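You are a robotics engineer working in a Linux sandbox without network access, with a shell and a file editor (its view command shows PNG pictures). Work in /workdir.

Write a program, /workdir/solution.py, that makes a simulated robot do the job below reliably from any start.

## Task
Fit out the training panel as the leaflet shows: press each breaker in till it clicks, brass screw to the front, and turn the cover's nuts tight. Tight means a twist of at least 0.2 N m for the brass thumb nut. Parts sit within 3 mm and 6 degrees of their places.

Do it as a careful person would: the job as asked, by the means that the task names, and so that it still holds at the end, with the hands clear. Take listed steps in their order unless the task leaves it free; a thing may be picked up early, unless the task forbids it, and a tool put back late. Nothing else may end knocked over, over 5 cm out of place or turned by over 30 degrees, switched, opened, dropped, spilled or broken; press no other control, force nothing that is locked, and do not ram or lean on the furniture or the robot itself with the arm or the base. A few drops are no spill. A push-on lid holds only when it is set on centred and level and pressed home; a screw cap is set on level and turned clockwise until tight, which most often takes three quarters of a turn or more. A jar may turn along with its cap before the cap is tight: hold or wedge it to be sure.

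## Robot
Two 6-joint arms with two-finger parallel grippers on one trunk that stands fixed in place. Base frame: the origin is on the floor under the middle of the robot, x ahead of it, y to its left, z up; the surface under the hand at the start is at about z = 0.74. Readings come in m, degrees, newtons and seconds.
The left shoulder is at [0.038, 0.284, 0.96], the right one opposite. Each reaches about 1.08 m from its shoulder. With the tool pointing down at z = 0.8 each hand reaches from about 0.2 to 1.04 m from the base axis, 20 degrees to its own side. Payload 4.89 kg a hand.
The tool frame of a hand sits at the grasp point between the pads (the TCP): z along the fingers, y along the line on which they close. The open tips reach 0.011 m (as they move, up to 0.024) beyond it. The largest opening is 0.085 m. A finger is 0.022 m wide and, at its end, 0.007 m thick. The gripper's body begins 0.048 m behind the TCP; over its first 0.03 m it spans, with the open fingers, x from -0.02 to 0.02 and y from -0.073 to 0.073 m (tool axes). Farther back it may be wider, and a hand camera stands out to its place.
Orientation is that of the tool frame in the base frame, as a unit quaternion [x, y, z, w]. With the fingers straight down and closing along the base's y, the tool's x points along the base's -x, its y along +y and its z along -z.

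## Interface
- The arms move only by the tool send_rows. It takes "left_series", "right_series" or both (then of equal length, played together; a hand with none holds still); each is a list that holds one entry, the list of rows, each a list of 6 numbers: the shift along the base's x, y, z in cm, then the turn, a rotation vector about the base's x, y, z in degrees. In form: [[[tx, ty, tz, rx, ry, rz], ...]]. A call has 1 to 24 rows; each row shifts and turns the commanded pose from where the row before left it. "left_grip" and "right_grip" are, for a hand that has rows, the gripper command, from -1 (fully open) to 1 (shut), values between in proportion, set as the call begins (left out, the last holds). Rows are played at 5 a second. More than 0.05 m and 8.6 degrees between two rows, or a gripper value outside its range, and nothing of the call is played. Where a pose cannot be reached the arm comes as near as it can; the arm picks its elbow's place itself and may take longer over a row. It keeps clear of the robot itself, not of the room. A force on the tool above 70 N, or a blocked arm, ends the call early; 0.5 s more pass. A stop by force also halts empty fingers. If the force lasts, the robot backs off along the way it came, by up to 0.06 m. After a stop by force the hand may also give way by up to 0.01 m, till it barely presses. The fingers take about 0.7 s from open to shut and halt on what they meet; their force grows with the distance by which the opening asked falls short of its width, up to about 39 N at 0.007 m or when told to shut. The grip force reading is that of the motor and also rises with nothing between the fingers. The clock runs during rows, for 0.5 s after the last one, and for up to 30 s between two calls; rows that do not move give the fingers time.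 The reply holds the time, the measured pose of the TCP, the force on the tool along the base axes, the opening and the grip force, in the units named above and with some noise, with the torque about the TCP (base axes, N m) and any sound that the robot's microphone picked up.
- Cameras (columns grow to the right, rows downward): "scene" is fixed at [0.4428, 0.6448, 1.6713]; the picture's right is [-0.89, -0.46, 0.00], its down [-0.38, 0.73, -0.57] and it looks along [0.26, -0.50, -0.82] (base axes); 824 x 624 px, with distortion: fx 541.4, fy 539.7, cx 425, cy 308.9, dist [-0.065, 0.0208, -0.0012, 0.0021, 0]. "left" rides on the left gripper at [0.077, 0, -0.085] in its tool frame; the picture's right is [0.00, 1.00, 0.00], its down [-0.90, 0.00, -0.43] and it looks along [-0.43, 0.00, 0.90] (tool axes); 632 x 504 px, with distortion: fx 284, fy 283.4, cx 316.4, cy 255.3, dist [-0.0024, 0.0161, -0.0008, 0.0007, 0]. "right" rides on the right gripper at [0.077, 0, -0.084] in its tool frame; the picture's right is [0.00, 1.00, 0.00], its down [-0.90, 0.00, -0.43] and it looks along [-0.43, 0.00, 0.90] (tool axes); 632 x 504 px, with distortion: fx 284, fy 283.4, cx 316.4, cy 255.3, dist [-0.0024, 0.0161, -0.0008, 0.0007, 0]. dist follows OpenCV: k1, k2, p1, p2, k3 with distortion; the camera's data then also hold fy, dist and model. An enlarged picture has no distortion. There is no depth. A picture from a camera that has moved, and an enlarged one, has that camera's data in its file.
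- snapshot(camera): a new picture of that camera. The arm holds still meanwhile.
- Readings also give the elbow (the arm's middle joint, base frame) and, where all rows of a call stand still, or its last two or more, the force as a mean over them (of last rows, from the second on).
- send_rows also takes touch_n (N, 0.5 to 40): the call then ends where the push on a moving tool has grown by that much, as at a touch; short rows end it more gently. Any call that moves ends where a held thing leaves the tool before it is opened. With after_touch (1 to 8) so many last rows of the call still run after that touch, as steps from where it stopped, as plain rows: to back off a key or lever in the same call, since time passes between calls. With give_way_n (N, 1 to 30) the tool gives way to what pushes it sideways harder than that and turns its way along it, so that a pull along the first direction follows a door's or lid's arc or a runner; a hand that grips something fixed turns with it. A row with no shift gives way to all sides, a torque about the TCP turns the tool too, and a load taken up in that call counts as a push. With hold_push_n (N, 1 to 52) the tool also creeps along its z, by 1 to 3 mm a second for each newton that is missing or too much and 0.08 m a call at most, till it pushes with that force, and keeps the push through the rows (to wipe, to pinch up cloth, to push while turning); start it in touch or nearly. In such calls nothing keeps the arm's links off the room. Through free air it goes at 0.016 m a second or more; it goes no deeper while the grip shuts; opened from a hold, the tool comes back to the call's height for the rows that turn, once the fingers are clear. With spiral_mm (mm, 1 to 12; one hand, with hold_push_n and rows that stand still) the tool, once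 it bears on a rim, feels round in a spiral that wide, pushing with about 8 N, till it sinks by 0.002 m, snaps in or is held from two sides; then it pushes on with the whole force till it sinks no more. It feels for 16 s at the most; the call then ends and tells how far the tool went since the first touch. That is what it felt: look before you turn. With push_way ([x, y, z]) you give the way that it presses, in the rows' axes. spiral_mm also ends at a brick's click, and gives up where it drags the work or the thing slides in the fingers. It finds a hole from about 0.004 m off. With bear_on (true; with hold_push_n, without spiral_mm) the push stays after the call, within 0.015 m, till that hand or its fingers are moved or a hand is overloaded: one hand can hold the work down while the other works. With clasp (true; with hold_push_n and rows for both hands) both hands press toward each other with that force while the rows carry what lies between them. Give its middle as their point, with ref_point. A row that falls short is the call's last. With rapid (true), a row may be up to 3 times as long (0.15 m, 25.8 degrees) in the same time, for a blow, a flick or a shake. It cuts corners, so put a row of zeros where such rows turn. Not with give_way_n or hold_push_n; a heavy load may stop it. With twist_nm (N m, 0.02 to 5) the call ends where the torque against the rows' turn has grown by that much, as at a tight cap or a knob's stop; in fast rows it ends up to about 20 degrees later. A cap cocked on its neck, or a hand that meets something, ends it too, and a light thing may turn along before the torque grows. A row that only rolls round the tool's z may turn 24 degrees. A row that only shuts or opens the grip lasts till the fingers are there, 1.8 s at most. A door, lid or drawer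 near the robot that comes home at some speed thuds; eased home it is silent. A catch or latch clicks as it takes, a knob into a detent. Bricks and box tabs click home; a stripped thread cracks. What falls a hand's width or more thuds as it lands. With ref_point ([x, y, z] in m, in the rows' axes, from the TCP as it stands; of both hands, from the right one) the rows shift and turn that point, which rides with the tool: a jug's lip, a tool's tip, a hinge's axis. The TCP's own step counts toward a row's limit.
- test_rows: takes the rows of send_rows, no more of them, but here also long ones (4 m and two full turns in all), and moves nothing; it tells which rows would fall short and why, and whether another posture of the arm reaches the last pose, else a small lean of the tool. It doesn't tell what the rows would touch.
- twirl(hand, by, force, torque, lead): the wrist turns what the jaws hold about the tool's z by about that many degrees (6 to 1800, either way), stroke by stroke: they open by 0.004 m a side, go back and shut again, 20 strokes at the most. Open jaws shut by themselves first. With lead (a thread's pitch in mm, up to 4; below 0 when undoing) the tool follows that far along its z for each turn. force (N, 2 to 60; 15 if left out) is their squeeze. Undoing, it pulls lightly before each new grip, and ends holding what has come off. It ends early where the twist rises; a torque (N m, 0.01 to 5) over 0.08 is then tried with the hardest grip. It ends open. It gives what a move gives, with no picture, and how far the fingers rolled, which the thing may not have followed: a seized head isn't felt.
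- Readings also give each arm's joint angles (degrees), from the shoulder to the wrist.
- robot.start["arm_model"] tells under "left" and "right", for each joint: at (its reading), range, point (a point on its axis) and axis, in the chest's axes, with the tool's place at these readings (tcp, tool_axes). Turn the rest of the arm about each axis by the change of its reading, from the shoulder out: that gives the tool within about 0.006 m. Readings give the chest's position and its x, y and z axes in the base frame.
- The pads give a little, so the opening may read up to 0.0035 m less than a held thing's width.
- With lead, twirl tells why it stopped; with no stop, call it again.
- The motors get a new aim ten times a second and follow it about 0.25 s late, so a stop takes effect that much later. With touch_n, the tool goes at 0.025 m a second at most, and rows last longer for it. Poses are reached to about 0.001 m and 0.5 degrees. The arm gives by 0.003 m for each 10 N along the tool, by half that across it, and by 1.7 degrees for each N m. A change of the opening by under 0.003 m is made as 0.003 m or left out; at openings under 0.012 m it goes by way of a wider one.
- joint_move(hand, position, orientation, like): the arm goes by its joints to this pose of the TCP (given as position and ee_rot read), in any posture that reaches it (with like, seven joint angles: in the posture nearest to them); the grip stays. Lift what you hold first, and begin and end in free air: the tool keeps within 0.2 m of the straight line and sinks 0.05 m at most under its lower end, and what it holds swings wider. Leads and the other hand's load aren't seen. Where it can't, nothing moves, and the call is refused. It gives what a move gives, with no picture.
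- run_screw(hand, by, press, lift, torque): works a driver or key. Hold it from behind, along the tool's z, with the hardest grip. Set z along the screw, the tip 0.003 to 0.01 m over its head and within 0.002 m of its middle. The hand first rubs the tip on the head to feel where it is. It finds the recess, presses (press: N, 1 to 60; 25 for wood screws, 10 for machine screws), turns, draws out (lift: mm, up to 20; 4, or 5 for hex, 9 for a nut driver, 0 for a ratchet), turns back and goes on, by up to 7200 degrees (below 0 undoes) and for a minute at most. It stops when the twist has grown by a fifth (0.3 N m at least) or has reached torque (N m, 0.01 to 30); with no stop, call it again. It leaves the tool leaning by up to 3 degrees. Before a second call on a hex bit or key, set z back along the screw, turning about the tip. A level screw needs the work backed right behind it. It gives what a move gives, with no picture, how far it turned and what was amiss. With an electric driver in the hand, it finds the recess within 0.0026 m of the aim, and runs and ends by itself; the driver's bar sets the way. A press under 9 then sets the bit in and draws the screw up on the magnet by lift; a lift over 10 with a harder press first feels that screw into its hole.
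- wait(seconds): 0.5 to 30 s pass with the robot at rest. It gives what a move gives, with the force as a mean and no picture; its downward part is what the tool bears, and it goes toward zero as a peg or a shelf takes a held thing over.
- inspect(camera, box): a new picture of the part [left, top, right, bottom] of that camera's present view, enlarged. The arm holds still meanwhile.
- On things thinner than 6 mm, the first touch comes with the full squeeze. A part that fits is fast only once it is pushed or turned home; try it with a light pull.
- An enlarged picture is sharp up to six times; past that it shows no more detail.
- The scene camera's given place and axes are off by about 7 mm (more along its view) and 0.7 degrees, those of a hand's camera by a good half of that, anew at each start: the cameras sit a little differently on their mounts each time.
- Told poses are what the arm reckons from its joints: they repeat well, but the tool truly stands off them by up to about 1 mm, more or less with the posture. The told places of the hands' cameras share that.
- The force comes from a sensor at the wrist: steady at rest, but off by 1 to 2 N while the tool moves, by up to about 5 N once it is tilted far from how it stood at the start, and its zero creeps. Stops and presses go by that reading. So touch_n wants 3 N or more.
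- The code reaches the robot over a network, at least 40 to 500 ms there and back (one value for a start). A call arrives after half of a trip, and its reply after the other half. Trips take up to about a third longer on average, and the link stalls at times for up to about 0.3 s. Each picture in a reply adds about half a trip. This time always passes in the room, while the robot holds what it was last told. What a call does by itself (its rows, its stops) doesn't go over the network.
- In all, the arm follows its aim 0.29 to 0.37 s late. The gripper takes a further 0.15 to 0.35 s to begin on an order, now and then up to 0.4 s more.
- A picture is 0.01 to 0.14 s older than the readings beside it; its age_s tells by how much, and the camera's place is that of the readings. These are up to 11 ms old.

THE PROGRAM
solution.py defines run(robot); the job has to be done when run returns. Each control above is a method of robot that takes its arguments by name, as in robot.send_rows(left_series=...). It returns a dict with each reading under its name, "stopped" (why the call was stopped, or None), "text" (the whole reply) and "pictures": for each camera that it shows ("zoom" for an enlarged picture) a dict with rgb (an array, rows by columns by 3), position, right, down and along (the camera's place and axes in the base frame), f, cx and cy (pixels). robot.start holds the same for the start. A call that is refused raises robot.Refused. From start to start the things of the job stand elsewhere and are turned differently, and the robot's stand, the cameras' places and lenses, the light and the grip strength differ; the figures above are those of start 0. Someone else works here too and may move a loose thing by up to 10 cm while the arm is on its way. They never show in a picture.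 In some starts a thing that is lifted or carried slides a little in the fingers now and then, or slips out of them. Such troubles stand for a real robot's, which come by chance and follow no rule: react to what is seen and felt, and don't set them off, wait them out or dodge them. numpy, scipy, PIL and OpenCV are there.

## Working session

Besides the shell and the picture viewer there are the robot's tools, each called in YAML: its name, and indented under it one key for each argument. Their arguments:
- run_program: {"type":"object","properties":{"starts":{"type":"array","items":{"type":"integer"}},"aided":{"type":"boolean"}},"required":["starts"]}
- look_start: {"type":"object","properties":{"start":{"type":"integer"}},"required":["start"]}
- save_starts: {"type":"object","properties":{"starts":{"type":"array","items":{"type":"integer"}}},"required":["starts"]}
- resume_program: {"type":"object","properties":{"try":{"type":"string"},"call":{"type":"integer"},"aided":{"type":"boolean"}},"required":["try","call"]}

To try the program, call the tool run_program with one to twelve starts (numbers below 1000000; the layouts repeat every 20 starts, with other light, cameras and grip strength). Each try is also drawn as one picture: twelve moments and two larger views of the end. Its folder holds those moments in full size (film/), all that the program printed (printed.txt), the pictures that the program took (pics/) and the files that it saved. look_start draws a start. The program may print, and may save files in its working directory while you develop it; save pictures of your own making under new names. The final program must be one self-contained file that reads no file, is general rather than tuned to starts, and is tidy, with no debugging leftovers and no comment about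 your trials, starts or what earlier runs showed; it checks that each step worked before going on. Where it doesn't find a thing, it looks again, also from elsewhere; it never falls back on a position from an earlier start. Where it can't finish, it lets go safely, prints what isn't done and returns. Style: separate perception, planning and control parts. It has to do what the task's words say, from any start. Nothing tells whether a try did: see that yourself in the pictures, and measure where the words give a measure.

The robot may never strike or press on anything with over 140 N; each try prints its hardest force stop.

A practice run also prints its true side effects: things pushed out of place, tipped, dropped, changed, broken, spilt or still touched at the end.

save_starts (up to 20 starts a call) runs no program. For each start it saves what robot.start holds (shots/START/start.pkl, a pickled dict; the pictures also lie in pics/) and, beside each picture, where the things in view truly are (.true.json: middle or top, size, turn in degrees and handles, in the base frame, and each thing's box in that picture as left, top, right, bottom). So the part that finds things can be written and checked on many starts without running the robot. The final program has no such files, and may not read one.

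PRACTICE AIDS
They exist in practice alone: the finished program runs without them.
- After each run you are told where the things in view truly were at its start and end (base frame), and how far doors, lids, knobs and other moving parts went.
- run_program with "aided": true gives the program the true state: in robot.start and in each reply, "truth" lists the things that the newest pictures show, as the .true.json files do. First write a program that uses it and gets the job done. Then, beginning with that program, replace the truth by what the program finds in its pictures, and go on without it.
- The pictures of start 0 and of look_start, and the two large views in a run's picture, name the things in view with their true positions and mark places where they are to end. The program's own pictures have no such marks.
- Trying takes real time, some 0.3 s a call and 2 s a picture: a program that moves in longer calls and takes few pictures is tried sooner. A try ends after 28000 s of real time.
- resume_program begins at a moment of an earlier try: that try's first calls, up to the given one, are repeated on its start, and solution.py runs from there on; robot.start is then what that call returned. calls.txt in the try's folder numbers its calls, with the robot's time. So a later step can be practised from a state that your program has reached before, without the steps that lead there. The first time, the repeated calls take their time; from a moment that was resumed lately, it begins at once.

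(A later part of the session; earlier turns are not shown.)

```bash
cd /workdir; sed -n 278,354p src/d_perception.py; cat src/c_models.py
```

```text
        _, labels, stats, _ = cv2.connectedComponentsWithStats(bare)
        areas = stats[:, cv2.CC_STAT_AREA] * (np.arange(len(stats)) > 0)
        bare = np.uint8(areas[labels] > 0.1 * areas.max())
        self.top = cv2.fillConvexPoly(np.zeros_like(bare), cv2.convexHull(cv2.findNonZero(bare)), 1)
        self.room = cv2.distanceTransform(np.pad(bare, 1), cv2.DIST_L2, 3)[1:-1, 1:-1] * self.CELL

    def _cells(self, points):
        cells = np.round((points[..., :2] - self.CORNER) / self.CELL).astype(int)
        return tuple(np.clip(cells, 0, np.array(self.top.shape) - 1).T)

    def carries(self, points):
        return self.top[self._cells(points)] > 0

    def room_at(self, points):
        """Radius of the bare patch round each point."""
        return self.room[self._cells(points)]


def coarse_steps(shape):
    """Spacing in metres and degrees of the poses that are tried when a thing may be anywhere."""
    step = 2.5 * MM + 0.04 * shape.radius
    return step, np.degrees(1.7 * step / shape.radius)


# Where to look for a thing: resting at about `level`, its middle at points that `allows` accepts.
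Region = namedtuple("Region", "level allows")


def candidates(part, view, region, others):
    """The likeliest poses of a part in one picture, with their merits."""
    shape, found = part.shape, []
    step, angle = coarse_steps(shape)
    pixel = (view.eye[2] - region.level) / view.focal
    stride = max(1, round(step / pixel))
    key = cv2.blur(view.colours[COLOURS.index(part.key)], (2 * stride + 1,) * 2)
    busy = cv2.blur(np.linalg.norm(view.edges, axis=2), (int(0.08 / pixel),) * 2)
    pixels = np.argwhere(((key > 76) & (busy > 0.012))[::stride, ::stride])[:, ::-1] * stride
    for rest in part.rests:
        seeds = view.on_plane(pixels, region.level + np.ptp(shape.corners @ rest[2]) / 2)
        seeds = seeds[region.allows(seeds)]
        rotations = np.array([turn(EZ, yaw) @ rest for yaw in np.arange(*part.yaws, angle)])
        for batch in np.array_split(seeds, 1 + len(seeds) * len(rotations) // 2000):
            batch = batch[view.shows(batch, others)]
            if len(batch):
                poses = frame(rotations, batch[:, None] - rotations @ shape.middle).reshape(-1, 4, 4)
                score = merit(*likeness(shape, poses, [view], 0.6 * step))
                best = np.argsort(-score)[:60]
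                found += zip(score[best], poses[best])
    return found


def middles_of(shape, poses):
    return poses[:, :3, :3] @ shape.middle + poses[:, :3, 3]


def distinct(shape, poses, scores, count, share):
    """The best poses, without any that lies within this share of the shape's size of a better one."""
    poses, best = poses[np.argsort(-scores)[:100 * count]], []
    while len(poses) and len(best) < count:
        best.append(poses[0].copy())
        middles = middles_of(shape, poses)
        apart = np.linalg.norm(middles - middles[0], axis=1) > share * shape.radius
        turned = (poses[:, :3, :3] * poses[0, :3, :3]).sum((1, 2)) < 1 + 2 * np.cos(1.7 * share)
        poses = poses[apart | turned]
    return best


def best_views(views, point, count=3):
    """The views that show a point nearest to their middle."""
    off = [np.abs(view.project(point) / view.size - 0.5).max() for view in views]
    return [views[k] for k in np.argsort(off)[:count] if off[k] < 0.55]


def screw_lead(thing, views, others):
    """How much more a breaker's front shoulder varies in colour than its back one (a logarithm); 0 if hidden."""
    patch = MM * np.array(list(itertools.product(np.arange(-7, 7.1), np.arange(-5, 5.1), [1])))
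    spots = np.concatenate([solid.middle + patch for solid in thing.shape.solids if solid.colour == "brass"])
# =============================================================================
# Models (sizes in mm; a thing's origin is the middle of its underside)
# =============================================================================

COLOURS = ("red", "blue", "yellow", "green", "brass", "copper", "black", "grey", "white")
SIDES = (1, -1)
TABLE_HEIGHT = 0.74
SLOT_PITCH = 28
SLOTS = (-3, -2, -1, 1, 2, 3, 4, 5)
UPRIGHT = np.eye(3)
ON_SIDE = [turn(EY, 90), turn(EY, -90)]
ON_END = [turn(EX, 90), turn(EX, -90)]
UPSIDE_DOWN = turn(EX, 180)
LEAFLET_LEAN = turn(EX, 60.3)

# The pads close along `axis` on `width`. They come along `way` till their tips are at `point`;
# coming from the side instead, they go `sink` past it. An `awkward` grip serves only where no other does.
Grip = namedtuple("Grip", "axis width point sink way awkward", defaults=(0, -EZ, False))

# `key` is the colour near the middle, `rests` the ways it can lie, `yaws` the range of turns to try.
# It is fitted with the first of its grips, and `how` names the way it goes home.
# In the pose `twin` it looks almost the same.
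Part = namedtuple("Part", "name shape key rests yaws grips how twin", defaults=((), None, None))


def panel_solids():
    solids = [box(span(0, 166), span(0, 80), (0, 8), "grey"),
              box(span(0, 157), span(0, 38.6), (8, 9.5), "black")]
    for side in SIDES:
        solids += [box(span(0, 166), span(78.5 * side, 1.5), (8, 13.5), "grey"),
                   box(span(164.5 * side, 1.5), span(0, 80), (8, 13.5), "grey"),
                   box(span(0, 157), span(40.3 * side, 1.7), (8, 21), "black"),
                   cylinder(0, 62 * side, 7, (8, 55), "metal"),
                   cylinder(0, 62 * side, 3, (55, 71), "metal")]
        solids += [cylinder(156 * end, 70 * side, 4, (8, 55), "grey") for end in SIDES]
    solids += [box(span(SLOT_PITCH * (k + 0.5), 1.1), span(0, 38.6), (9.5, 20), "black")
               for k in range(-6, 6) if k != -5]
    solids += [cylinder(x, y, 3, (8, 18), "metal") for x, y in ((-132, 62), (-32, 62), (40, -62), (124, -62))]
    solids += [box(span(SLOT_PITCH * k, 5), span(17, 13), (9.5, 9.5), "copper") for k in (-5, -4, *SLOTS)]
    return solids + [box((-145, -19.5), span(-60, 7), (8, 8), "yellow")]


def leaflet_solids():
    solids = [box(span(0, 210), (0, 297), (-2, 0), "grey"),
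              box((74, 194.5), (16.5, 73.5), (0, 0), "plate")]
    solids += [cylinder(134.2, y, 4.5, (0, 0), "brass") for y in (22.4, 67.6)]
    solids += [box(span(134.2 + 10.25 * k, 4.2), span(44.6, 7.6), (0, 0), "printed") for k in SLOTS]
    solids += [box(span(x, 0.6), (7.5, 267), (0, 0), "line") for x in (-201, -67.2, 67.2, 201)]
    return solids + [box(span(0, 201), span(y, 0.6), (0, 0), "line") for y in (7.5, 93.7, 180.7, 267)]


def breaker(name, colour, half, toggle_half, toggle_colour, screws):
    solids = [box(span(0, half), span(0, 38), (0, 22), "black"),
              box(span(0, half), span(0, 38), (22, 45), colour),
              box(span(0, half - 0.7), span(0, 21), (45, 61), colour),
              box(span(0, toggle_half), (4.5, 12), (61, 68), toggle_colour),
              box(span(0, half - 3), (-17, -2), (61, 61), "text")]
    solids += [cylinder(x, -30, 4.65, (45, 45), "brass") for x in screws]
    grips = [Grip(EY, 42, 48 * EZ), Grip(EY, 76, 20 * EZ), Grip(EX, 2 * half, 28 * EZ)]
    grips += [Grip(EZ, 61, 30.5 * EZ, 0, EY, True), Grip(EX, 2 * half, 18 * EZ, 0, EZ, True)]
    grips += [Grip(axis, width, np.array([0, -24 * end, 22.5]), 0, end * EY, True)
              for axis, width in ((EX, 2 * half), (EZ, 45)) for end in SIDES]
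    rests = [UPRIGHT] + ON_SIDE + ON_END
    return Part(name, Shape(solids, 3 * MM), colour, rests, (0, 360), grips, "press", frame(turn(EZ, 180)))


def bar(name, colour, strip_colour, half):
    solids = [box(span(0, half), span(0, 8), (0, 10), colour),
              box(span(0, half - 15), span(0, 8), (10, 15), colour),
              box(span(0, half - 17), span(0, 5), (15, 25), strip_colour)]
    solids += [cylinder((half - 7) * end, 0, 3.4, (10, 10), "black") for end in SIDES]
    solids += [cylinder((half - 22.7) * k / 3, 0, 3, (25, 25), "metal") for k in range(-3, 4)]
    grips = [Grip(EY, 10, 16.5 * EZ), Grip(EX, 2 * (half - 16), 16 * EZ, 1.5)]
    grips += [Grip(EZ, 25.5, np.array([x, 3 * side, 12.5]), 0, side * EY) for x in (0, -22, 22) for side in SIDES]
    return Part(name, Shape(solids, 3 * MM), colour, [UPRIGHT] + ON_END, (0, 180), grips, "lay")


def cover():
    solids = [box(span(0, 164), span(50.25 * side, 27.75), (0, 3), "grey") for side in SIDES]
    solids += [box(x, span(0, 22.5), (0, 3), "grey") for x in ((-164, -154.5), span(0, 13.5), (154.5, 164))]
    solids += [box(span(0, 7.5), span(0, 17), (3, 33), "black")]
    solids += [cylinder(0, 62 * side, 3.5, (3, 3), "hole") for side in SIDES]
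    return Part("cover", Shape(solids, 6 * MM), "black", [UPRIGHT], (0, 180), [Grip(EY, 34, 12 * EZ)], "lay")


def nut():
    solids = [cylinder(0, 0, 8.7, (0, 8), "brass"), cylinder(0, 0, 12.8, (8, 21), "brass")]
    solids += [cylinder(0, 0, 3.1, (z, z), "hole") for z in (0, 21)]
    rests = [UPRIGHT, UPSIDE_DOWN] + [turn(EZ, yaw) @ ON_SIDE[0] for yaw in range(0, 360, 20)]
    grips = [Grip(EY, 26, 8.5 * EZ), Grip(EY, 26, 3 * EZ)]
    return Part("thumb nut", Shape(solids, 2 * MM), "brass", rests, (0, 1), grips, "screw",
                frame(UPSIDE_DOWN, 29 * MM * EZ))


PANEL = Part("panel", Shape(panel_solids(), 6 * MM), "black", [UPRIGHT], (0, 360))
LEAFLET = Part("leaflet", Shape(leaflet_solids(), 8 * MM), "grey", [LEAFLET_LEAN], (-150, -30))
LEAFLET_STAND = Part("stand", Shape([box(span(0, 215), (-10, 300), (-80, 10), "grey")], 20 * MM), None, [], ())
MAIN = breaker("main breaker", "black", 26.5, 20, "white", (-13, 13))
BREAKERS = [breaker(f"{colour} breaker", colour, 12.5, 6, "black", (0,)) for colour in COLOURS[:3]]
NEUTRAL_BAR = bar("neutral bar", "white", "grey", 57)
GROUND_BAR = bar("ground bar", "green", "metal", 49)
COVER = cover()
NUT = nut()
PARTS = [COVER, *BREAKERS, MAIN, GROUND_BAR, NUT, NEUTRAL_BAR]      # the easiest to tell apart first


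def fingertip(opening):
    """How far the finger tips reach beyond the TCP at this opening (both in mm)."""
    return np.sqrt(57.5 ** 2 - (opening / 2 - 5.7) ** 2) - 33.3


@lru_cache(maxsize=None)
def hand(opening):
    """Fingers, gripper body and wrist in the tool frame, for an opening in mm."""
    half, tip = opening / 2, fingertip(opening)
    solids = [box(span(0, 20), span(0, max(half + 33, 58)), (-65, -48), "black"),
              box(span(0, 20), span(0, 73), (-95, -65), "black"),
              box((-58, -20), span(0, 19), (-122, -80), "black"),
              cylinder(0, 0, 43, (-180, -95), "black")]
    for side in SIDES:
        for x, y, z in ((11, 7.5, (tip - 38, tip)), (8, 13, (tip - 38, tip - 7)),
                        (14, 22, (tip - 46, tip - 36)), (20, 31, (-48, tip - 42))):
            solids.append(box(span(0, x), (side * half, side * (half + y)), z, "black"))
    return Part("hand", Shape(solids), None, [], ())


CAMERA_HOUSING = Part("camera", Shape([box((40, 105), span(0, 25), (-120, -68), "black")], 8 * MM), None, [], ())


class Thing:
    """A model and where it is."""

    def __init__(self, part, pose):
        self.part, self.shape, self.pose = part, part.shape, pose
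        self.checks = 0         # how often it was made out from several sides

    @property
    def middle(self):
        return carry(self.pose, self.shape.middle)

    @property
    def bottom(self):
        return carry(self.pose, self.shape.edge_rows[:, 0])[:, 2].min()

    def encloses(self, points, margin):
        local = carry(inverse(self.pose), points)
        return ((local > self.shape.low - margin) & (local < self.shape.high + margin)).all(-1)

    def distance_to(self, points, enough):
        """Least distance to the points, negative inside, and at most `enough`."""
        near = points[self.encloses(points, enough)]
        return self.shape.distances(carry(inverse(self.pose), near)).min(initial=enough) if len(near) else enough

    def clearance(self, others, enough):
        """Least distance to the other things, negative where they overlap, and at most `enough`."""
        for other in others:
            if np.linalg.norm(self.middle - other.middle) < self.shape.radius + other.shape.radius + enough:
                for a, b in ((self, other), (other, self)):
                    enough = min(enough, a.distance_to(carry(b.pose, b.shape.edge_rows[:, 0]), max(enough, 0)))
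        return enough


# A place on the panel (m, in its frame) and the part that belongs there.
Seat = namedtuple("Seat", "part place")


def job_steps(order):
    """The leaflet's steps, each a list of seats that may be filled in any order."""
    def seat(part, *place):
        return Seat(part, tuple(MM * np.array(place)))

    breakers = [seat(part, SLOT_PITCH * k, 0, 9.5) for part, k in zip(order, SLOTS)]
    return [[seat(NEUTRAL_BAR, -82, 62, 8), seat(GROUND_BAR, 82, -62, 8)], [seat(MAIN, -126, 0, 9.5)],
            breakers[:3], breakers[3:], [seat(COVER, 0, 0, 55.2)], [seat(NUT, 0, 62 * side, 58.2) for side in SIDES]]


def fitted_panel(seats):
    """The panel with these seats filled."""
    solids = [solid.moved(seat.place) for seat in seats for solid in seat.part.shape.solids]
    return PANEL._replace(shape=Shape(PANEL.shape.solids + solids, PANEL.shape.spacing))
```

```bash
cd /workdir; cat src/e_planning.py
```

```text
# =============================================================================
# Planning
# =============================================================================

OPEN = 85               # mm between the pads
CRUISE = 0.10           # m over the table for the lowest point of a travelling hand and its load
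HOVER = 0.085           # m that the hand stands back from a grasp to look at it
STEEPEST_LEAN = 63      # degrees from straight down
TRUNK = ((0, -0.45, 0), (0, 0.45, 1.0))     # corners of the plane through the robot's trunk and shoulders


class Kinematics:
    """One arm's joints, from the model that the robot gives."""

    JOINTS = [0, 1, 3, 4, 5, 6]
    COMFORT = np.array([[-150, -85, 14, -55, 30, -168], [150, 100, 155, 260, 150, 168]])

    def __init__(self, model, chest):
        self.home = np.array(model["at"])[self.JOINTS]
        self.points = carry(chest, np.array(model["point"])[self.JOINTS])
        self.axes = unit(np.array(model["axis"])[self.JOINTS] @ chest[:3, :3].T)
        self.tool = chest @ frame_from_axes(model["tool_axes"], model["tcp"])

    def forward(self, joints):
        """The tool's pose, and a point and the direction of each joint's axis."""
        rotation, shift, points, axes = np.eye(3), np.zeros(3), [], []
        for point, axis, change in zip(self.points, self.axes, joints - self.home):
            points.append(rotation @ point + shift)
            axes.append(rotation @ axis)
            rotation = rotation @ turn(axis, change)
            shift = points[-1] - rotation @ point
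        return frame(rotation, shift) @ self.tool, np.array(points), np.array(axes)

    def solve(self, goal, seed=None, slack=0):
        """Joint angles for a tool pose, or None if it is not within comfortable reach."""
        joints = np.array(self.home if seed is None else seed)
        for _ in range(25):
            tool, points, axes = self.forward(joints)
            error = np.r_[goal[:3, 3] - tool[:3, 3], np.cross(tool[:3, 2], goal[:3, 2])]
            if np.abs(error).max() < 1e-4:
                roll = np.degrees(turn_vector(goal[:3, :3] @ tool[:3, :3].T) @ axes[5])
                joints[5] = (joints[5] + roll + 180) % 360 - 180
                inside = (joints > self.COMFORT[0] - slack) & (joints < self.COMFORT[1] + slack)
                return joints if inside.all() else None
            swing = axes - np.outer(axes @ tool[:3, 2], tool[:3, 2])
            jacobian = np.c_[np.cross(axes, tool[:3, 3] - points), swing][:5]
            change = np.degrees(np.linalg.solve(jacobian @ jacobian.T + 1e-5 * np.eye(5), jacobian @ error))
            joints[:5] += change * min(1, 20 / np.abs(change).max())
        return None

    def link_points(self, joints):
        """Points along the forearm and wrist."""
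        tool, points, _ = self.forward(joints)
        chain = np.r_[points[2:5], [carry(tool, (0, 0, -0.242)), carry(tool, (0, 0, -0.18))]]
        return np.linspace(chain[:-1], chain[1:], 6).reshape(-1, 3)

    def path(self, start, goal):
        """Poses and joints along a straight line, turning as the joints do; None if out of reach."""
        first, last = self.solve(start, slack=10), self.solve(goal, slack=5)
        if first is None or last is None:
            return None
        turns = [self.forward(joints)[0] for joints in np.linspace(first, last, 9)]
        swing = 8 * max(gap(a, b)[1] for a, b in zip(turns, turns[1:]))
        count = int(max(gap(start, goal)[0] / 0.04, swing / 7.5)) + 1
        path, joints = [], first
        for share in np.arange(1, count + 1) / count:
            pose = self.forward(first + share * (last - first))[0]
            pose[:3, 3] = start[:3, 3] + share * (goal[:3, 3] - start[:3, 3])
            joints = self.solve(pose, joints, slack=12)
            if joints is None:
                return None
            path.append((pose, joints))
        return path


def hand_things(tool, opening, load=None):
    """The hand at a tool pose, and the load (a Thing placed in the tool frame) that it holds."""
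    carried = [] if load is None else [Thing(load.part, tool @ load.pose)]
    return [Thing(hand(round(opening)), tool)] + carried


def backed_off(tool, distance):
    return shifted(tool, -distance * tool[:3, 2])


def raised(pose, height):
    return shifted(pose, height * EZ)


def is_near(a, b):
    return np.less(gap(a, b), (0.01, 10)).all()


def aimed_at(point, distance, yaw, lean=0.0):
    """The tool pose that puts a point into the middle of the camera's view past the fingers."""
    rotation = pointing_down(yaw, lean)
    return frame(rotation, point - rotation @ (np.array([0.077, 0, -0.085]) + distance * unit(EZ - 0.1 * EX)))


# `hold` is the tool's pose in the part's frame, `opening` that of the fingers on their way to it.
# A `fitting` grasp can put the part home.
Grasp = namedtuple("Grasp", "grip hold opening fitting")


def symmetries(part):
    return [frame(turn(EZ, yaw)) for yaw in range(0, 360, max(part.yaws[1], 30))]


def grasps(part, play=15):
    """The ways to hold a part in which the pads overlap it by 4 mm at least and the fingers meet no more of it."""
    for grip, angle, side in itertools.product(part.grips, range(-150, 151, 15), SIDES):
        approach = turn(grip.axis, angle) @ grip.way
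        sideways = approach - (approach @ grip.way) * grip.way
        tips = grip.point - 11 * np.linalg.norm(sideways) * grip.way + grip.sink * sideways
        across = np.cross(side * grip.axis, approach)
        line = tips + np.outer(np.arange(-10, 11), across)
        pad = line - 4 * approach + (grip.width / 2 - 1.5) * grip.axis
        finger = np.concatenate([line - back * approach + (grip.width / 2 + 2) * grip.axis for back in (0, 12, 24, 36)])
        if part.shape.distances(MM * pad).min() < 0 and part.shape.distances(MM * finger).min() > 0.9 * MM:
            hold = frame(np.c_[across, side * grip.axis, approach], MM * (tips - fingertip(grip.width) * approach))
            for symmetry in symmetries(part)[:max(1, len(symmetries(part)) // 2)]:
                yield Grasp(grip, symmetry @ hold, min(grip.width + play, OPEN), grip is part.grips[0] and angle == 0)


def lean_of(tool):
    return 180 - tilt_of(tool)


def swing(load):
    """How far the end of a load would sink if it turned between the pads."""
    return 0.3 * np.abs(carry(load.pose, load.shape.corners)[:, 0]).max() if load else 0


def can_hold(thing, grasp, slack=0):
    """Whether this grasp keeps hand and camera off what the thing rests on, to within `slack` mm and degrees."""
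    tool, floor = thing.pose @ grasp.hold, thing.bottom + (1 - slack) * MM
    return (lean_of(tool) <= STEEPEST_LEAN + slack and Thing(hand(grasp.grip.width), tool).bottom > floor
            and Thing(CAMERA_HOUSING, tool).bottom > floor + 0.018)


# Carry `thing` with this arm and grasp to `target`: its `seat` on the panel, or else a place on the table.
Move = namedtuple("Move", "side thing grasp target seat")


class Scene:
    """What is known to be where."""

    def __init__(self):
        self.table = self.panel = self.leaflet = None
        self.loose, self.filled = [], []
        self.strays = []        # parts that went astray, as they were last known
        self.doubted = []       # sightings that a close look did not bear out

    @property
    def height(self):
        return self.table.height if self.table else TABLE_HEIGHT

    def things(self, without=None):
        return [thing for thing in (self.panel, self.leaflet, *self.loose) if thing and thing is not without]

    def taken(self, without=None):
        """Where no other part can be: the things, and the room under the leaflet."""
        return [*self.things(without), Thing(LEAFLET_STAND, self.leaflet.pose)]

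    def fill(self, seat):
        self.filled.append(seat)
        self.panel = Thing(fitted_panel(self.filled), self.panel.pose)

    def lose(self, thing):
        self.loose = [other for other in self.loose if other is not thing]
        self.strays.append(thing)

    def pose_of(self, seat):
        return self.panel.pose @ frame(place=seat.place)

    def is_at_seat(self, thing, seat):
        """Whether a thing stands in or just on its seat, the right way round."""
        local = inverse(self.pose_of(seat)) @ thing.pose
        aligned = min(gap(local, symmetry)[1] for symmetry in symmetries(thing.part)) < (20 if seat.part is NUT else 5)
        return aligned and np.linalg.norm(local[:2, 3]) < 3 * MM and local[2, 3] < (10 if seat.part is NUT else 4) * MM

    def open_table(self, lift):
        """The table beside the known things, as a region to search."""
        def allows(points):
            taken = np.any([thing.encloses(points, 5 * MM) for thing in self.things()], axis=0)
            return self.table.carries(points) & ~taken

        return Region(self.height + lift, allows)

    def is_on_panel(self, thing):
        return thing.clearance([self.panel], 3 * MM) < 3 * MM


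class Planner:
    """Chooses routes and moves that keep clear of everything in the scene."""

    def __init__(self, scene, kinematics):
        self.scene, self.kinematics = scene, kinematics
        self.failed = []        # arms and tool poses of moves that went wrong
        self.blocked = []       # tool poses at which the fingers did not get hold

    def note_failure(self, move):
        """Makes the same grasp and placing less welcome next time."""
        target = self.scene.pose_of(move.seat) @ move.target if move.seat else move.target
        self.failed += [(move.side, pose @ move.grasp.hold) for pose in (move.thing.pose, target)]

    def drawn_in(self, side, tool):
        """A tool pose a little higher and nearer to the middle of the arm's range."""
        return shifted(tool, 0.03 * (EZ + unit((self.kinematics[side].tool - tool)[:3, 3] + MM * EZ)))

    def room(self, side, tool, joints, opening, load=None, enough=0.02, without=None):
        """Least distance between the scene and the arm, hand, camera and load."""
        others = self.scene.things(without)
        links = self.kinematics[side].link_points(joints)
        housing = Thing(CAMERA_HOUSING, tool)
        enough = min(enough, links[:, 2].min() - 0.08 - self.scene.height, housing.bottom - 0.015 - self.scene.height,
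                     np.linalg.norm(links - np.clip(links, *TRUNK), axis=1).min() - 0.23,
                     *(other.distance_to(links, 0.07 + enough) - 0.07 for other in others))
        for thing in hand_things(tool, opening, load) + [housing]:
            enough = thing.clearance(others, enough)
        return enough

    def is_free(self, side, tool, opening, load=None):
        joints = self.kinematics[side].solve(tool)
        return joints is not None and self.room(side, tool, joints, opening, load) >= 0.02

    def route(self, side, start, goal, opening, load):
        """Tool poses that lead up from the start, across, and down to the goal; None if there is no way."""
        kinematics = self.kinematics[side]
        ends = [(pose, kinematics.solve(pose, slack=10)) for pose in (start, goal)]
        if any(joints is None for _, joints in ends):
            return None
        needed = min(0.015, *(self.room(side, pose, joints, opening, load) - 2 * MM for pose, joints in ends))
        lows = [min(thing.bottom for thing in hand_things(pose, opening, load)) - swing(load) for pose in (start, goal)]
        close = gap(start, goal)[0] < 0.03 and gap(start, goal)[1] < 15
        for extra, detour in itertools.product((0, 0.04, 0.09, 0.15), (0, 0.12, 0.24)):
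            rises = [extra + (0 if close else max(0, self.scene.height + CRUISE - low)) for low in lows]
            corners = [start, raised(start, rises[0]), raised(goal, rises[1]), goal]
            if detour:
                corners[2:2] = [shifted(pose, -detour * EX) for pose in corners[1:3]]
            legs = [kinematics.path(a, b) for a, b in zip(corners, corners[1:]) if not np.allclose(a, b)]
            if all(legs) and all(self.room(side, *step, opening, load) >= needed for leg in legs for step in leg):
                return [pose for leg in legs for pose, _ in leg + leg[-1:]]
        return None

    def _rate(self, side, tools, opening, without=None):
        """How good a row of poses is for an arm: 0 if any is out of reach or too tight."""
        least, strain, joints = 8 * MM, 0, None
        for tool in tools:
            joints = self.kinematics[side].solve(tool, joints)
            if joints is None:
                return 0
            least = self.room(side, tool, joints, opening, enough=least, without=without)
            strain = max(strain, abs(joints[5]) / 120 + 3 * ramp(joints[2], 45, 10) + abs(joints[4] - 90) / 40)
            if least < 1.5 * MM:
                return 0
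        failures = sum(arm == side and is_near(pose, tools[0]) for arm, pose in self.failed)
        return (10 + least / MM - strain) / (1 + 0.5 * failures)

    def rate_pick(self, side, thing, grasp, slack=0):
        tool = thing.pose @ grasp.hold
        if not can_hold(thing, grasp, slack) or sum(is_near(pose, tool) for pose in self.blocked) > 1:
            return 0
        tools = [backed_off(tool, d) for d in (0, 0.015, 0.035, 0.06, HOVER)]
        tools += [raised(tool, d) for d in (0.02, 0.05, CRUISE)]
        return self._rate(side, tools, grasp.opening, thing)

    def rate_place(self, side, thing, grasp, target):
        tool = target @ grasp.hold
        tools = [raised(tool, d) for d in (0, 0.04, CRUISE)] + [backed_off(tool, HOVER)]
        return self._rate(side, tools, grasp.opening, thing)

    def direct_moves(self, thing, seat):
        """Rated moves that take a thing straight to its seat."""
        for side, grasp in itertools.product(self.kinematics, grasps(thing.part)):
            picking = grasp.fitting and self.rate_pick(side, thing, grasp)
            for symmetry in symmetries(thing.part)[::1 + 2 * (thing.part is NUT)] if picking else ():
                target = self.scene.pose_of(seat) @ symmetry
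                placing = self.rate_place(side, thing, grasp, target)
                if placing:
                    yield picking + placing, Move(side, thing, grasp, symmetry, seat)

    def free_spots(self, thing, near):
        """A few bare places on the table, the nearest to a point first."""
        table = self.scene.table
        spots = np.array(list(itertools.product(np.arange(0.34, 0.9, 0.02), np.arange(-0.54, 0.55, 0.02),
                                                [table.height])))
        radius = thing.shape.radius + 0.01
        spots = spots[table.room_at(spots) > radius]
        for other in self.scene.things(thing):
            spots = spots[~other.encloses(spots + 0.01 * EZ, radius + 0.01)]
        for _ in range(8):
            if len(spots):
                spot = spots[np.argmin(np.linalg.norm(spots - near, axis=1) - np.minimum(table.room_at(spots), 0.1))]
                spots = spots[np.linalg.norm(spots - spot, axis=1) > 0.09]
                yield spot

    def picks(self, thing, rest, play=15):
        """The arms and grasps that can take a thing and set it down resting like this, the best first."""
        rated = []
        for grasp, side in itertools.product(grasps(thing.part, play), self.kinematics):
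            rating = can_hold(Thing(thing.part, frame(rest)), grasp) and self.rate_pick(side, thing, grasp)
            if rating:
                lean = max(lean_of(thing.pose @ grasp.hold), lean_of(frame(rest) @ grasp.hold))
                rated.append((rating - grasp.grip.width / 20 - lean / 10 - 20 * grasp.grip.awkward, side, grasp))
        return [pick[1:] for pick in sorted(rated, key=lambda pick: -pick[0])]

    def relay(self, thing, near, rest, is_useful):
        """A move that sets a thing down, resting like this, on a bare and useful place near a point."""
        spots = list(self.free_spots(thing, near))
        lift = np.ptp(thing.shape.corners @ rest[2]) / 2
        rotations = [turn(EZ, yaw) @ rest for yaw in range(0, 360, 30)]
        picks = self.picks(thing, rest) or self.picks(thing, rest, play=7)
        for spot, (side, grasp) in itertools.product(spots, picks[:8]):
            targets = [frame(rotation, spot + lift * EZ - rotation @ thing.shape.middle) for rotation in rotations]
            rated = [(self.rate_place(side, thing, grasp, target), target) for target in targets]
            for placing, target in sorted(rated, key=lambda pair: -pair[0])[:3]:
                if placing and is_useful(Thing(thing.part, target)):
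                    return Move(side, thing, grasp, target, None)
        return None

    def relays(self, pairs):
        """Moves after which a thing can go to its seat, or else be stood up, or else has more room."""
        for rest in (UPRIGHT, *ON_SIDE, *ON_END):
            for thing, seat in pairs:
                def is_useful(moved):
                    return any(self.direct_moves(moved, seat) if rest is UPRIGHT else self.picks(moved, UPRIGHT))

                if any(np.allclose(rest, possible) for possible in thing.part.rests):
                    yield self.relay(thing, (thing.middle + self.scene.pose_of(seat)[:3, 3]) / 2, rest, is_useful)
        for (thing, _), other in itertools.product(pairs, self.scene.loose):
            if other is not thing and thing.clearance([other], 0.03) < 0.03:
                rest = max(other.part.rests, key=lambda rest: rest[2] @ other.pose[2, :3])
                yield self.relay(other, other.middle, rest, lambda moved: thing.clearance([moved], 0.06) >= 0.06)

    def next_move(self, seats):
        """The best move toward filling one of these seats, or None. What lies on the panel comes first."""
        scene = self.scene
        pairs = [(thing, seat) for seat in seats for thing in scene.loose if thing.part is seat.part]
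        pairs = ([pair for pair in pairs if scene.is_at_seat(*pair)]
                 or [pair for pair in pairs if scene.is_on_panel(pair[0])] or pairs)
        for seat in seats:
            rated = [move for thing, goal in pairs if goal is seat for move in self.direct_moves(thing, seat)]
            if rated:
                return max(rated, key=lambda move: move[0])[1]
        return next(filter(None, self.relays(pairs)), None)
```

```bash
cd /workdir; cat src/a_geometry.py src/b_shape.py; cat w/debug.py; cat w/build.sh; cat w/dev.py
```

```text
"""Fits out the training panel: bars, breakers, cover and thumb nuts, as the leaflet shows.

Geometry and models   the things of the job, the gripper, and how each is held
Perception            finds and measures these models in the hand cameras' pictures
Planning              arm kinematics, clearance, routes, and the choice of grasps
Control               the arms' moves, the checked steps, and the job as a whole
"""
import contextlib
import copy
import itertools
from collections import namedtuple
from functools import cached_property, lru_cache

import cv2
import numpy as np
from scipy.optimize import least_squares
from scipy.spatial.transform import Rotation

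MM = 0.001
EX, EY, EZ = np.eye(3)


# =============================================================================
# Geometry
# =============================================================================

def turn(axis, degrees):
    """Rotation matrix about a unit axis."""
    return cv2.Rodrigues(np.asarray(axis, float) * np.radians(degrees))[0]


def turn_vector(matrix):
    """Rotation vector of a matrix, in radians."""
    return Rotation.from_matrix(matrix).as_rotvec()


def frame(rotation=np.eye(3), place=(0, 0, 0)):
    """A pose as a 4 x 4 matrix; stacks of rotations and places give a stack of poses."""
    pose = np.zeros(np.broadcast_shapes(np.shape(rotation)[:-2], np.shape(place)[:-1]) + (4, 4))
    pose[..., :3, :3], pose[..., :3, 3], pose[..., 3, 3] = rotation, place, 1
    return pose


def frame_from_axes(axes, place):
    return frame(Rotation.from_matrix(np.array(axes, float).T).as_matrix(), place)


def inverse(pose):
    return frame(pose[:3, :3].T, -pose[:3, :3].T @ pose[:3, 3])


def carry(pose, points):
    """Points given in the frame `pose`, expressed in its parent frame."""
    return np.asarray(points) @ pose[:3, :3].T + pose[:3, 3]


def shifted(pose, shift):
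    return frame(pose[:3, :3], pose[:3, 3] + shift)


def nudge(step, pivot=np.zeros(3)):
    """The motion of a shift (step[:3]) and a turn about a pivot (step[3:], radians)."""
    rotation = Rotation.from_rotvec(step[..., 3:]).as_matrix()
    return frame(rotation, pivot - (rotation @ pivot[..., None])[..., 0] + step[..., :3])


def gap(a, b):
    """Distance (m) and angle (degrees) between two poses."""
    angle = np.degrees(np.linalg.norm(turn_vector(a[:3, :3] @ b[:3, :3].T)))
    return np.linalg.norm(a[:3, 3] - b[:3, 3]), angle


def yaw_of(pose):
    return np.degrees(np.arctan2(pose[1, 0], pose[0, 0]))


def tilt_of(pose):
    return np.degrees(np.arccos(np.clip(pose[2, 2], -1, 1)))


def unit(vectors):
    return vectors / np.linalg.norm(vectors, axis=-1, keepdims=True)


def spread(shifts_mm, turns_degrees):
    """How far a pose may be off, along and about three axes."""
    return np.r_[np.ones(3) * shifts_mm * MM, np.radians(np.ones(3) * turns_degrees)]


def pointing_down(yaw, lean=0.0):
    """Tool orientation. At yaw 0 the camera is on the robot's side; a lean lowers it."""
    return turn(EZ, yaw) @ turn(EY, 180 - lean)


def directions(count):
    """Unit vectors spread evenly over the sphere."""
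    k = np.arange(count) + 0.5
    z, angle = 1 - 2 * k / count, np.pi * (1 + 5 ** 0.5) * k
    return np.c_[np.sqrt(1 - z * z) * np.cos(angle), np.sqrt(1 - z * z) * np.sin(angle), z]


class Solid(namedtuple("Solid", "middle half colour round")):
    """A box, or the upright cylinder inside it. A flat one is a mark on a face."""

    def moved(self, shift):
        return self._replace(middle=self.middle + shift)

    def edge_rows(self, spacing):
        """Rows of: a point on an edge, a half step along it, and two directions across it."""
        middle, half = self.middle, self.half
        if self.round:
            count = max(8, int(2 * np.pi * half[0] / spacing))
            for k, z in itertools.product(range(count), {-half[2], half[2]}):
                out = turn(EZ, 360 * k / count) @ EX
                yield middle + half[0] * out + z * EZ, np.cross(EZ, out) * 0.1 * half[0], out, EZ
            return
        for order in ((0, 1, 2), (1, 2, 0), (2, 0, 1)):
            (along, u, v), (length, du, dv) = np.eye(3)[list(order)], half[list(order)]
            count = int(round(2 * length / spacing))
            for k, a, b in itertools.product(range(count), {-du, du}, {-dv, dv}):
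                point = middle + along * length * ((2 * k + 1) / count - 1) + a * u + b * v
                yield point, along * 0.7 * length / count, u, v

    def face_rows(self, spacing, rng):
        """Rows of: a random point just outside a face, and the face's normal."""
        areas = np.roll(self.half, 1) * np.roll(self.half, 2)
        count = int(8 * areas.sum() / spacing ** 2) + 8
        normals = np.eye(3)[rng.choice(3, count, p=areas / areas.sum())] * rng.choice(SIDES, (count, 1))
        points = np.where(normals, normals, rng.uniform(-0.8, 0.8, (count, 3)))
        if self.round:
            points[:, :2] = unit(points[:, :2]) * np.abs(points[:, :2]).max(1, keepdims=True)
            normals = np.where(normals[:, 2:], normals, points * (1, 1, 0))
        return np.stack([self.middle + points * (self.half + 0.05 * MM), normals], 1)


def span(middle, half):
    return middle - half, middle + half


def box(x, y, z, colour, round_=False):
    """A solid from its ranges in mm."""
    low, high = np.array([x, y, z], float).T * MM
    return Solid((low + high) / 2, np.abs(high - low) / 2, colour, round_)


def cylinder(x, y, radius, z, colour):
    return box(span(x, radius), span(y, radius), z, colour, True)


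# `detail` is a colour or an edge's direction; `seen` tells, per line of sight, how much each point counts.
Samples = namedtuple("Samples", "points detail seen")


class Shape:
    """A rigid thing made of solids, with sample points on its edges and faces."""

    SIGHT_LINES = directions(240)
    SAMPLE_COUNT = 110

    def __init__(self, solids, spacing=4 * MM):
        self.solids = solids
        self.spacing = spacing
        bodies = [solid for solid in solids if solid.half[2] > 0]
        self.middles, self.halves, self.colours, self.rounds = map(np.array, zip(*bodies))
        self.low = (self.middles - self.halves).min(0)
        self.high = (self.middles + self.halves).max(0)
        self.middle = (self.low + self.high) / 2
        self.radius = np.linalg.norm(self.high - self.low) / 2
        self.corners = np.array(list(itertools.product(*zip(self.low, self.high))))
        self.slimness = self.radius / np.sqrt(self.radius ** 2 - (self.high - self.middle) ** 2)    # about each axis

    def distances(self, points):
        """Signed distance from each point to each solid."""
        offset = np.abs(points[:, None] - self.middles)
        over = offset - self.halves
        radial = np.hypot(offset[..., 0], offset[..., 1]) - self.halves[:, 0]
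        over[:, self.rounds, 0] = radial[:, self.rounds]
        over[:, self.rounds, 1] = -1.0
        return np.linalg.norm(np.maximum(over, 0), axis=2) + np.minimum(over.max(2), 0)

    def hides(self, points, eye, margin=-0.2 * MM):
        """Which points have a solid between them and the eye (both in this shape's frame)."""
        start = points[:, None] - self.middles
        way = (eye - points)[:, None]
        way = np.where(np.abs(way) < 1e-9, 1e-9, way)
        halves = self.halves + margin
        first, second = (-halves - start) / way, (halves - start) / way
        enter, leave = np.minimum(first, second).max(2), np.maximum(first, second).min(2)
        a = (way[..., :2] ** 2).sum(2)
        b = (start[..., :2] * way[..., :2]).sum(2)
        square = b * b - a * ((start[..., :2] ** 2).sum(2) - halves[:, 0] ** 2)
        root = np.sqrt(np.maximum(square, 0))
        enter = np.where(self.rounds, np.maximum(enter, (-b - root) / a), enter)
        leave = np.where(self.rounds, np.minimum(leave, (-b + root) / a), leave)
        return (np.minimum(leave, 1) > np.maximum(enter, 0) + 1e-9).any(1)

    def _colour_at(self, points):
        distance = self.distances(points)
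        return np.where(distance.min(1) < 0, self.colours[distance.argmin(1)], "")

    @cached_property
    def edge_rows(self):
        """Points on all edges that show, each with a half step along its edge."""
        rows = []
        for solid in (solid for solid in self.solids if solid.colour != "text"):
            found = np.array(list(solid.edge_rows(self.spacing))).reshape(-1, 4, 3)
            if solid.half[2] > 0:
                point, _, u, v = found.transpose(1, 0, 2)
                around = np.array([self._colour_at(point + 0.1 * MM * (a * u + b * v))
                                   for a, b in itertools.product((1, -1), repeat=2)])
                filled = (around != "").sum(0)
                flush = (filled == 2) & ((around == solid.colour).sum(0) == 2)
                found = found[(filled < 4) & ~flush]
            rows.append(found[:, :2])
        return np.concatenate(rows)

    def edges(self, eye):
        """The edge points that the eye sees, outlines of cylinders included."""
        rows = [self.edge_rows]
        for middle, half in zip(self.middles[self.rounds], self.halves[self.rounds]):
            to_eye = (eye - middle) * (1, 1, 0)
            cosine = half[0] / max(np.linalg.norm(to_eye), 1e-6)
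            count = int(round(2 * half[2] / self.spacing))
            if cosine < 0.5 and count:
                heights = half[2] * ((2 * np.arange(count) + 1) / count - 1)
                steps = np.tile(EZ * 0.7 * half[2] / count, (count, 1))
                for sign in (1, -1):
                    out = turn(EZ, sign * np.degrees(np.arccos(cosine))) @ unit(to_eye)
                    rows.append(np.stack([middle + half[0] * out + np.outer(heights, EZ), steps], 1))
        rows = np.concatenate(rows)
        rows = rows[~self.hides(rows[:, 0], eye)]
        return rows[:, 0], rows[:, 1]

    def _samples(self, points, detail, groups, normals=None):
        """A few of the points, small groups well represented, and how much each shows from where."""
        _, group, sizes = np.unique(groups, return_inverse=True, return_counts=True)
        chance = sizes[group] ** -0.5 * (1 if normals is None else 1 + 2 * (normals[:, 2] > 0.5))
        kept = np.random.default_rng(0).choice(len(points), min(self.SAMPLE_COUNT, len(points)),
                                               replace=False, p=chance / chance.sum())
        seen = np.array([~self.hides(points[kept], self.middle + line, -0.01 * MM) for line in self.SIGHT_LINES])
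        if normals is not None:
            seen = seen * np.maximum(self.SIGHT_LINES @ normals[kept].T, 0)
        return Samples(points[kept].astype(np.float32), detail[kept], seen.astype(np.float32))

    @cached_property
    def edge_samples(self):
        """Points on the edges, and on the lines that run along thick cylinders."""
        mantles = [(middle + half[0] * turn(EZ, angle) @ EX, EZ) for angle in range(0, 360, 15)
                   for middle, half in zip(self.middles[self.rounds], self.halves[self.rounds]) if half[0] > 8 * MM]
        points, steps = np.array([*self.edge_rows, *mantles]).transpose(1, 0, 2)
        return self._samples(points, unit(steps).astype(np.float32), np.abs(steps).argmax(1))

    @cached_property
    def face_samples(self):
        rng = np.random.default_rng(0)
        rows, colours = np.zeros((0, 2, 3)), np.zeros(0, int)
        for solid in self.solids:
            marked = (np.abs(rows[:, 0] - solid.middle) < solid.half + 0.1 * MM).all(1) & (solid.half[2] == 0)
            new = solid.face_rows(self.spacing / 2, rng)
            new = new[(self.distances(new[:, 0]).min(1) > 0) & (solid.colour in COLOURS)]
            new = new if solid.half[2] else new[new[:, 1, 2] > 0]
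            rows = np.r_[rows[~marked], new]
            colours = np.r_[colours[~marked], [COLOURS.index(solid.colour) for _ in new]].astype(int)
        return self._samples(rows[:, 0], colours, colours, rows[:, 1])




# ---------------- development logging ----------------
import pickle as _pk, time as _tm, traceback as _tb
np.set_printoptions(suppress=True, precision=1, linewidth=200)
_LOG = open('log.txt', 'w'); _W = []; _VIEWS = []; _N = [0]
def _log(*a):
    clock = _W[0].arms['left'].readings['clock'] if _W else 0
    print(f'{_N[0]:4d} {clock:6.1f}', *a, file=_LOG, flush=True)
def _pan(p):
    P = _W[0].scene.panel
    return carry(inverse(P.pose), p) * 1000 if P else p * 1000
def _wrap(owner, name, after):
    f = owner[name] if isinstance(owner, dict) else getattr(owner, name)
    def g(*a, **k):
        r = f(*a, **k); after(r, *a, **k); return r
    if isinstance(owner, dict): owner[name] = g
    else: setattr(owner, name, g)
_wrap(Worker, '__init__', lambda r, s, robot: _W.append(s))
_call = Arm.call
def _dcall(s, control, **k):
    _N[0] += 1
    try: return _call(s, control, **k)
    finally:
        o = s.readings; rows = k.get(s.side + '_series', [[]])[0]
        opt = {a: (round(b, 2) if isinstance(b, float) else b) for a, b in k.items() if 'series' not in a}
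        _log('   ', s.side[0], control[:5], len(rows), opt, 'at', _pan(s.pose[:3, 3]), 'F', s.read('contact_force'), 'w', round(s.opening, 1), s.sounds[-1:] if s.sounds and s.sounds[-1] else '', (o['stopped'] or '')[:150],
             [l for l in o['text'].split('\n') if l.startswith(('fingers', 'strokes'))] if control == 'twirl' else '')
Arm.call = _dcall
def _looked(v, s, *a):
    _N[0] += 1; v.number = len(_VIEWS); _VIEWS.append(0)
    _pk.dump(dict(picture=dict(rgb=cv2.imencode('.png', v.rgb)[1], right=v.told[:3, 0], down=v.told[:3, 1], along=v.told[:3, 2], position=v.told[:3, 3], f=v.focal, cx=v.centre[0], cy=v.centre[1]), side=s.side, tool=s.pose, opening=s.opening,
                  mount=s.camera.mount, colour=s.camera.table_colour, load=s.load and (s.load.part.name, s.load.pose), filled=[(q.part.name, q.place) for q in _W[0].scene.filled],
                  things=[(t.part.name, t.pose) for t in _W[0].scene.things()]), open(f'v{v.number}.pkl', 'wb'))
    _log('  view', v.number)
_wrap(Arm, 'look', _looked)
_locate = locate; _quiet = [0]
def locate(shape, pose, views, doubt, others=(), axes=UPRIGHT, margin=0.02):
    r = _locate(shape, pose, views, doubt, others, axes, margin)
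    if not _quiet[0]:
        name = ([p.name for p in (LEAFLET, *PARTS) if p.shape is shape] + ['panel'])[0]
        _log('  locate', name, f'merit {r.merit:.2f} share {r.share:.2f} moved', axes.T @ (carry(r.pose, shape.middle) - carry(pose, shape.middle)) * 1000, np.degrees(axes.T @ turn_vector(r.pose[:3, :3] @ pose[:3, :3].T)))
    return r
def _hush(name, after):
    f = globals()[name]
    def g(*a):
        _quiet[0] += 1; t = _tm.process_time()
        try: r = f(*a)
        finally: _quiet[0] -= 1
        after(r, _tm.process_time() - t, *a); return r
    globals()[name] = g
_hush('detect', lambda r, t, part, *a: _log('detect', part.name, f'{t:.1f}s', [(round(float(w), 2), (q.middle * 1000).round().tolist(), round(yaw_of(q.pose)), round(tilt_of(q.pose))) for q, w in r]))
_hush('find_anyhow', lambda r, t, part, place, views, *a: _log('anyhow', part.name, f'{t:.0f}s', place * 1000, [v.number for v in views], r[0] and (round(float(r[1]), 2), r[0].middle * 1000, 'panel', _pan(r[0].middle), 'tilt', round(tilt_of(r[0].pose)))))
_hush('calibrate', lambda r, t, *a: _log('calibrate', r is not None and (r[:3, 3] * 1000, round(yaw_of(r), 2)), [np.r_[q.camera.mount[:3, 3] * 1000, np.degrees(turn_vector(q.camera.mount[:3, :3]))] for q in _W[0].arms.values()]))
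_hush('measure_held', lambda r, t, th, tool, *a: _log('  held', th.part.name, f'support {r.support:.2f} share {r.share:.2f} moved', tool[:3, :3].T @ (carry(r.pose, th.shape.middle) - th.middle) * 1000, np.degrees(tool[:3, :3].T @ turn_vector(r.pose[:3, :3] @ th.pose[:3, :3].T))))
_wrap(Planner, 'next_move', lambda m, *a: _log('MOVE', m and (m.side, m.thing.part.name, m.thing.middle * 1000, 'tilt', round(tilt_of(m.thing.pose)), 'grip', m.grasp.grip.width, 'lean', round(180 - tilt_of(m.thing.pose @ m.grasp.hold)), 'seat' if m.seat else 'relay', np.array(m.seat.place) * 1000 if m.seat else m.target[:3, 3] * 1000)))
_wrap(Mishap, '__init__', lambda r, s, *a: _log('MISHAP', a))
_wrap(Scene, 'fill', lambda r, s, seat: _log('FILLED', seat.part.name))
Job.MOST_MISHAPS = 5
#!/bin/bash
cd /workdir
cat src/*.py > solution.py
for f in "$@"; do cat w/$f.py >> solution.py; done
python3 -m pyflakes solution.py 2>/dev/null; python3 -c "import ast;ast.parse(open('solution.py').read())"; wc -l solution.py
import sys,glob,pickle,time,os
sys.path.insert(0,'/workdir/w')
from mont import mont
for _f in sorted(glob.glob('/workdir/src/*.py')): exec(compile(open(_f).read(),_f,'exec'))
np.set_printoptions(suppress=True,precision=3,linewidth=170)
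S8=[0,1,4,5,6,10,13,14,15,16]
NAMES={'training panel':PANEL,'panel leaflet':LEAFLET,'neutral bar':NEUTRAL_BAR,'ground bar':GROUND_BAR,'panel cover':COVER,'main breaker':MAIN,'twenty amp breaker':BREAKERS[0],'fifteen amp breaker':BREAKERS[1],'ground fault breaker':BREAKERS[2],'brass thumb nut':NUT}
def load8(s):
    L,tr,st=pickle.load(open(f'/workdir/runs/008_start{s}/log.pkl','rb'))
    cams={'left':Camera(),'right':Camera()}; V={}
    for tag,d,o in L:
        k,side=tag.split('_'); tool=frame(Rotation.from_quat(d[side+'_ee_rot']).as_matrix(),d[side+'_position']); v=View(o['pictures']['zoom'],cams[side],tool,hand_things(tool,85)); v.tool=tool; v.side=side; V.setdefault(k,[]).append(v)
    for side,c in cams.items(): c.balance([v for v in V['survey'] if v.side==side])
    return V,cams,[t for t in tr if t['name'] in NAMES],st
def overlay(v,things,sc=1.5,flip=True):
    im=cv2.resize(v.rgb[...,::-1],None,fx=sc,fy=sc,interpolation=cv2.INTER_CUBIC)
    for t in things:
        P,D=t.shape.edges(carry(inverse(t.pose),v.eye))
        ok=v.shows(carry(t.pose,P)); P,D=P[ok],D[ok]
        a=(v.project(carry(t.pose,P-D*0.6))+0.5)*sc-0.5; b=(v.project(carry(t.pose,P+D*0.6))+0.5)*sc-0.5
        for p,q in zip(a,b): cv2.line(im,tuple((p*16).astype(int).tolist()),tuple((q*16).astype(int).tolist()),(255,0,255),1,cv2.LINE_AA,4)
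    return im[::-1,::-1].copy() if flip else im
STOCK=list(zip(PARTS,(1,3,3,2,1,1,2,1)))
PARTS={p.name:p for p in NAMES.values()}
def loadv(run,n,cams=None):
    d=pickle.load(open(f'/workdir/runs/{run}/v{n}.pkl','rb')); p=dict(d['picture']); p['rgb']=cv2.imdecode(p['rgb'],1)
    c=Camera(); c.mount=d['mount']; c.table_colour=d['colour']
    if cams: c=cams[d['side']]
    v=View(p,c,d['tool'],hand_things(d['tool'],d['opening'])); v.d=d; v.side=d['side']; v.tool=d['tool']
    v.seats=[Seat(PARTS[n],pl) for n,pl in d['filled']]
    v.things=[Thing(fitted_panel(v.seats) if n=='panel' else PARTS[n],q) for n,q in d['things']]
    v.load=d['load'] and Thing(PARTS[d['load'][0]],d['tool']@d['load'][1])
    return v
def raw(v,sc=1): return cv2.resize(v.rgb[::-1,::-1,::-1],None,fx=sc,fy=sc,interpolation=cv2.INTER_CUBIC)
import json,re
def truth(s):
    out=[]
    for f in glob.glob(f'/workdir/shots/{s%20}/pics/000_*.true.json'):
        for t in json.load(open(f))['things']:
            if t['name'] in NAMES and not any(o['name']==t['name'] and o['centre']==t['centre'] for o in out): out.append(t)
    return out
def vn(R,call): return int([l for l in open(f'/workdir/runs/{R}/log.txt') if re.match(rf'\s*{call} .*view',l)][0].split()[-1])
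def runstart(R): return int(R.split('start')[1])
def first_look(R):
    """survey, calibration views, fresh cameras"""
    if R.startswith('008'):
        V,cams,tr,st=load8(runstart(R)); return V['survey'],V['cal'],cams
    L=open(f'/workdir/runs/{R}/log.txt').read().split('\n'); n=0; ns=[]; cams={'left':Camera(),'right':Camera()}
    for l in L:
        if 'detect' in l: break
        n+=' view ' in l
    S=[loadv(R,k,cams) for k in range(n)]
    for side,c in cams.items(): c.balance([v for v in S if v.side==side])
    last=max([i for i,l in enumerate(L) if 'calibrate' in l],default=0)
    for l in L[:last]:
        if 'detect' in l: ns=[]
        if ' view ' in l: ns.append(int(l.split()[-1]))
    return S,[loadv(R,k,cams) for k in ns],cams
def prepared(R):
    """survey views, calibrated cameras, panel, leaflet"""
    S,C,cams=first_look(R); f=f'/workdir/w/k/{R}.pkl'
    if not os.path.exists(f):
        P,w=find_panel(PANEL,S,Region(0.74,Table(S,0.74).carries)); P.pose=frame(turn(EZ,yaw_of(P.pose)),P.pose[:3,3]); pose=calibrate(P,C)
        if R.startswith('008'): T=pickle.load(open(f'/workdir/w/k/k{runstart(R)}.pkl','rb'))[0]
        else: T=loadv(R,max(int(l.split()[-1]) for l in open(f'/workdir/runs/{R}/log.txt').read().split('MOVE')[0].split('\n') if ' view ' in l)).d['things']
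        pickle.dump((pose,dict(T)['leaflet'],{k:c.mount for k,c in cams.items()}),open(f,'wb'))
    pose,leaf,mounts=pickle.load(open(f,'rb'))
    for k,m in mounts.items(): cams[k].mount=m
    return S,cams,Thing(PANEL,pose),Thing(LEAFLET,leaf)
```

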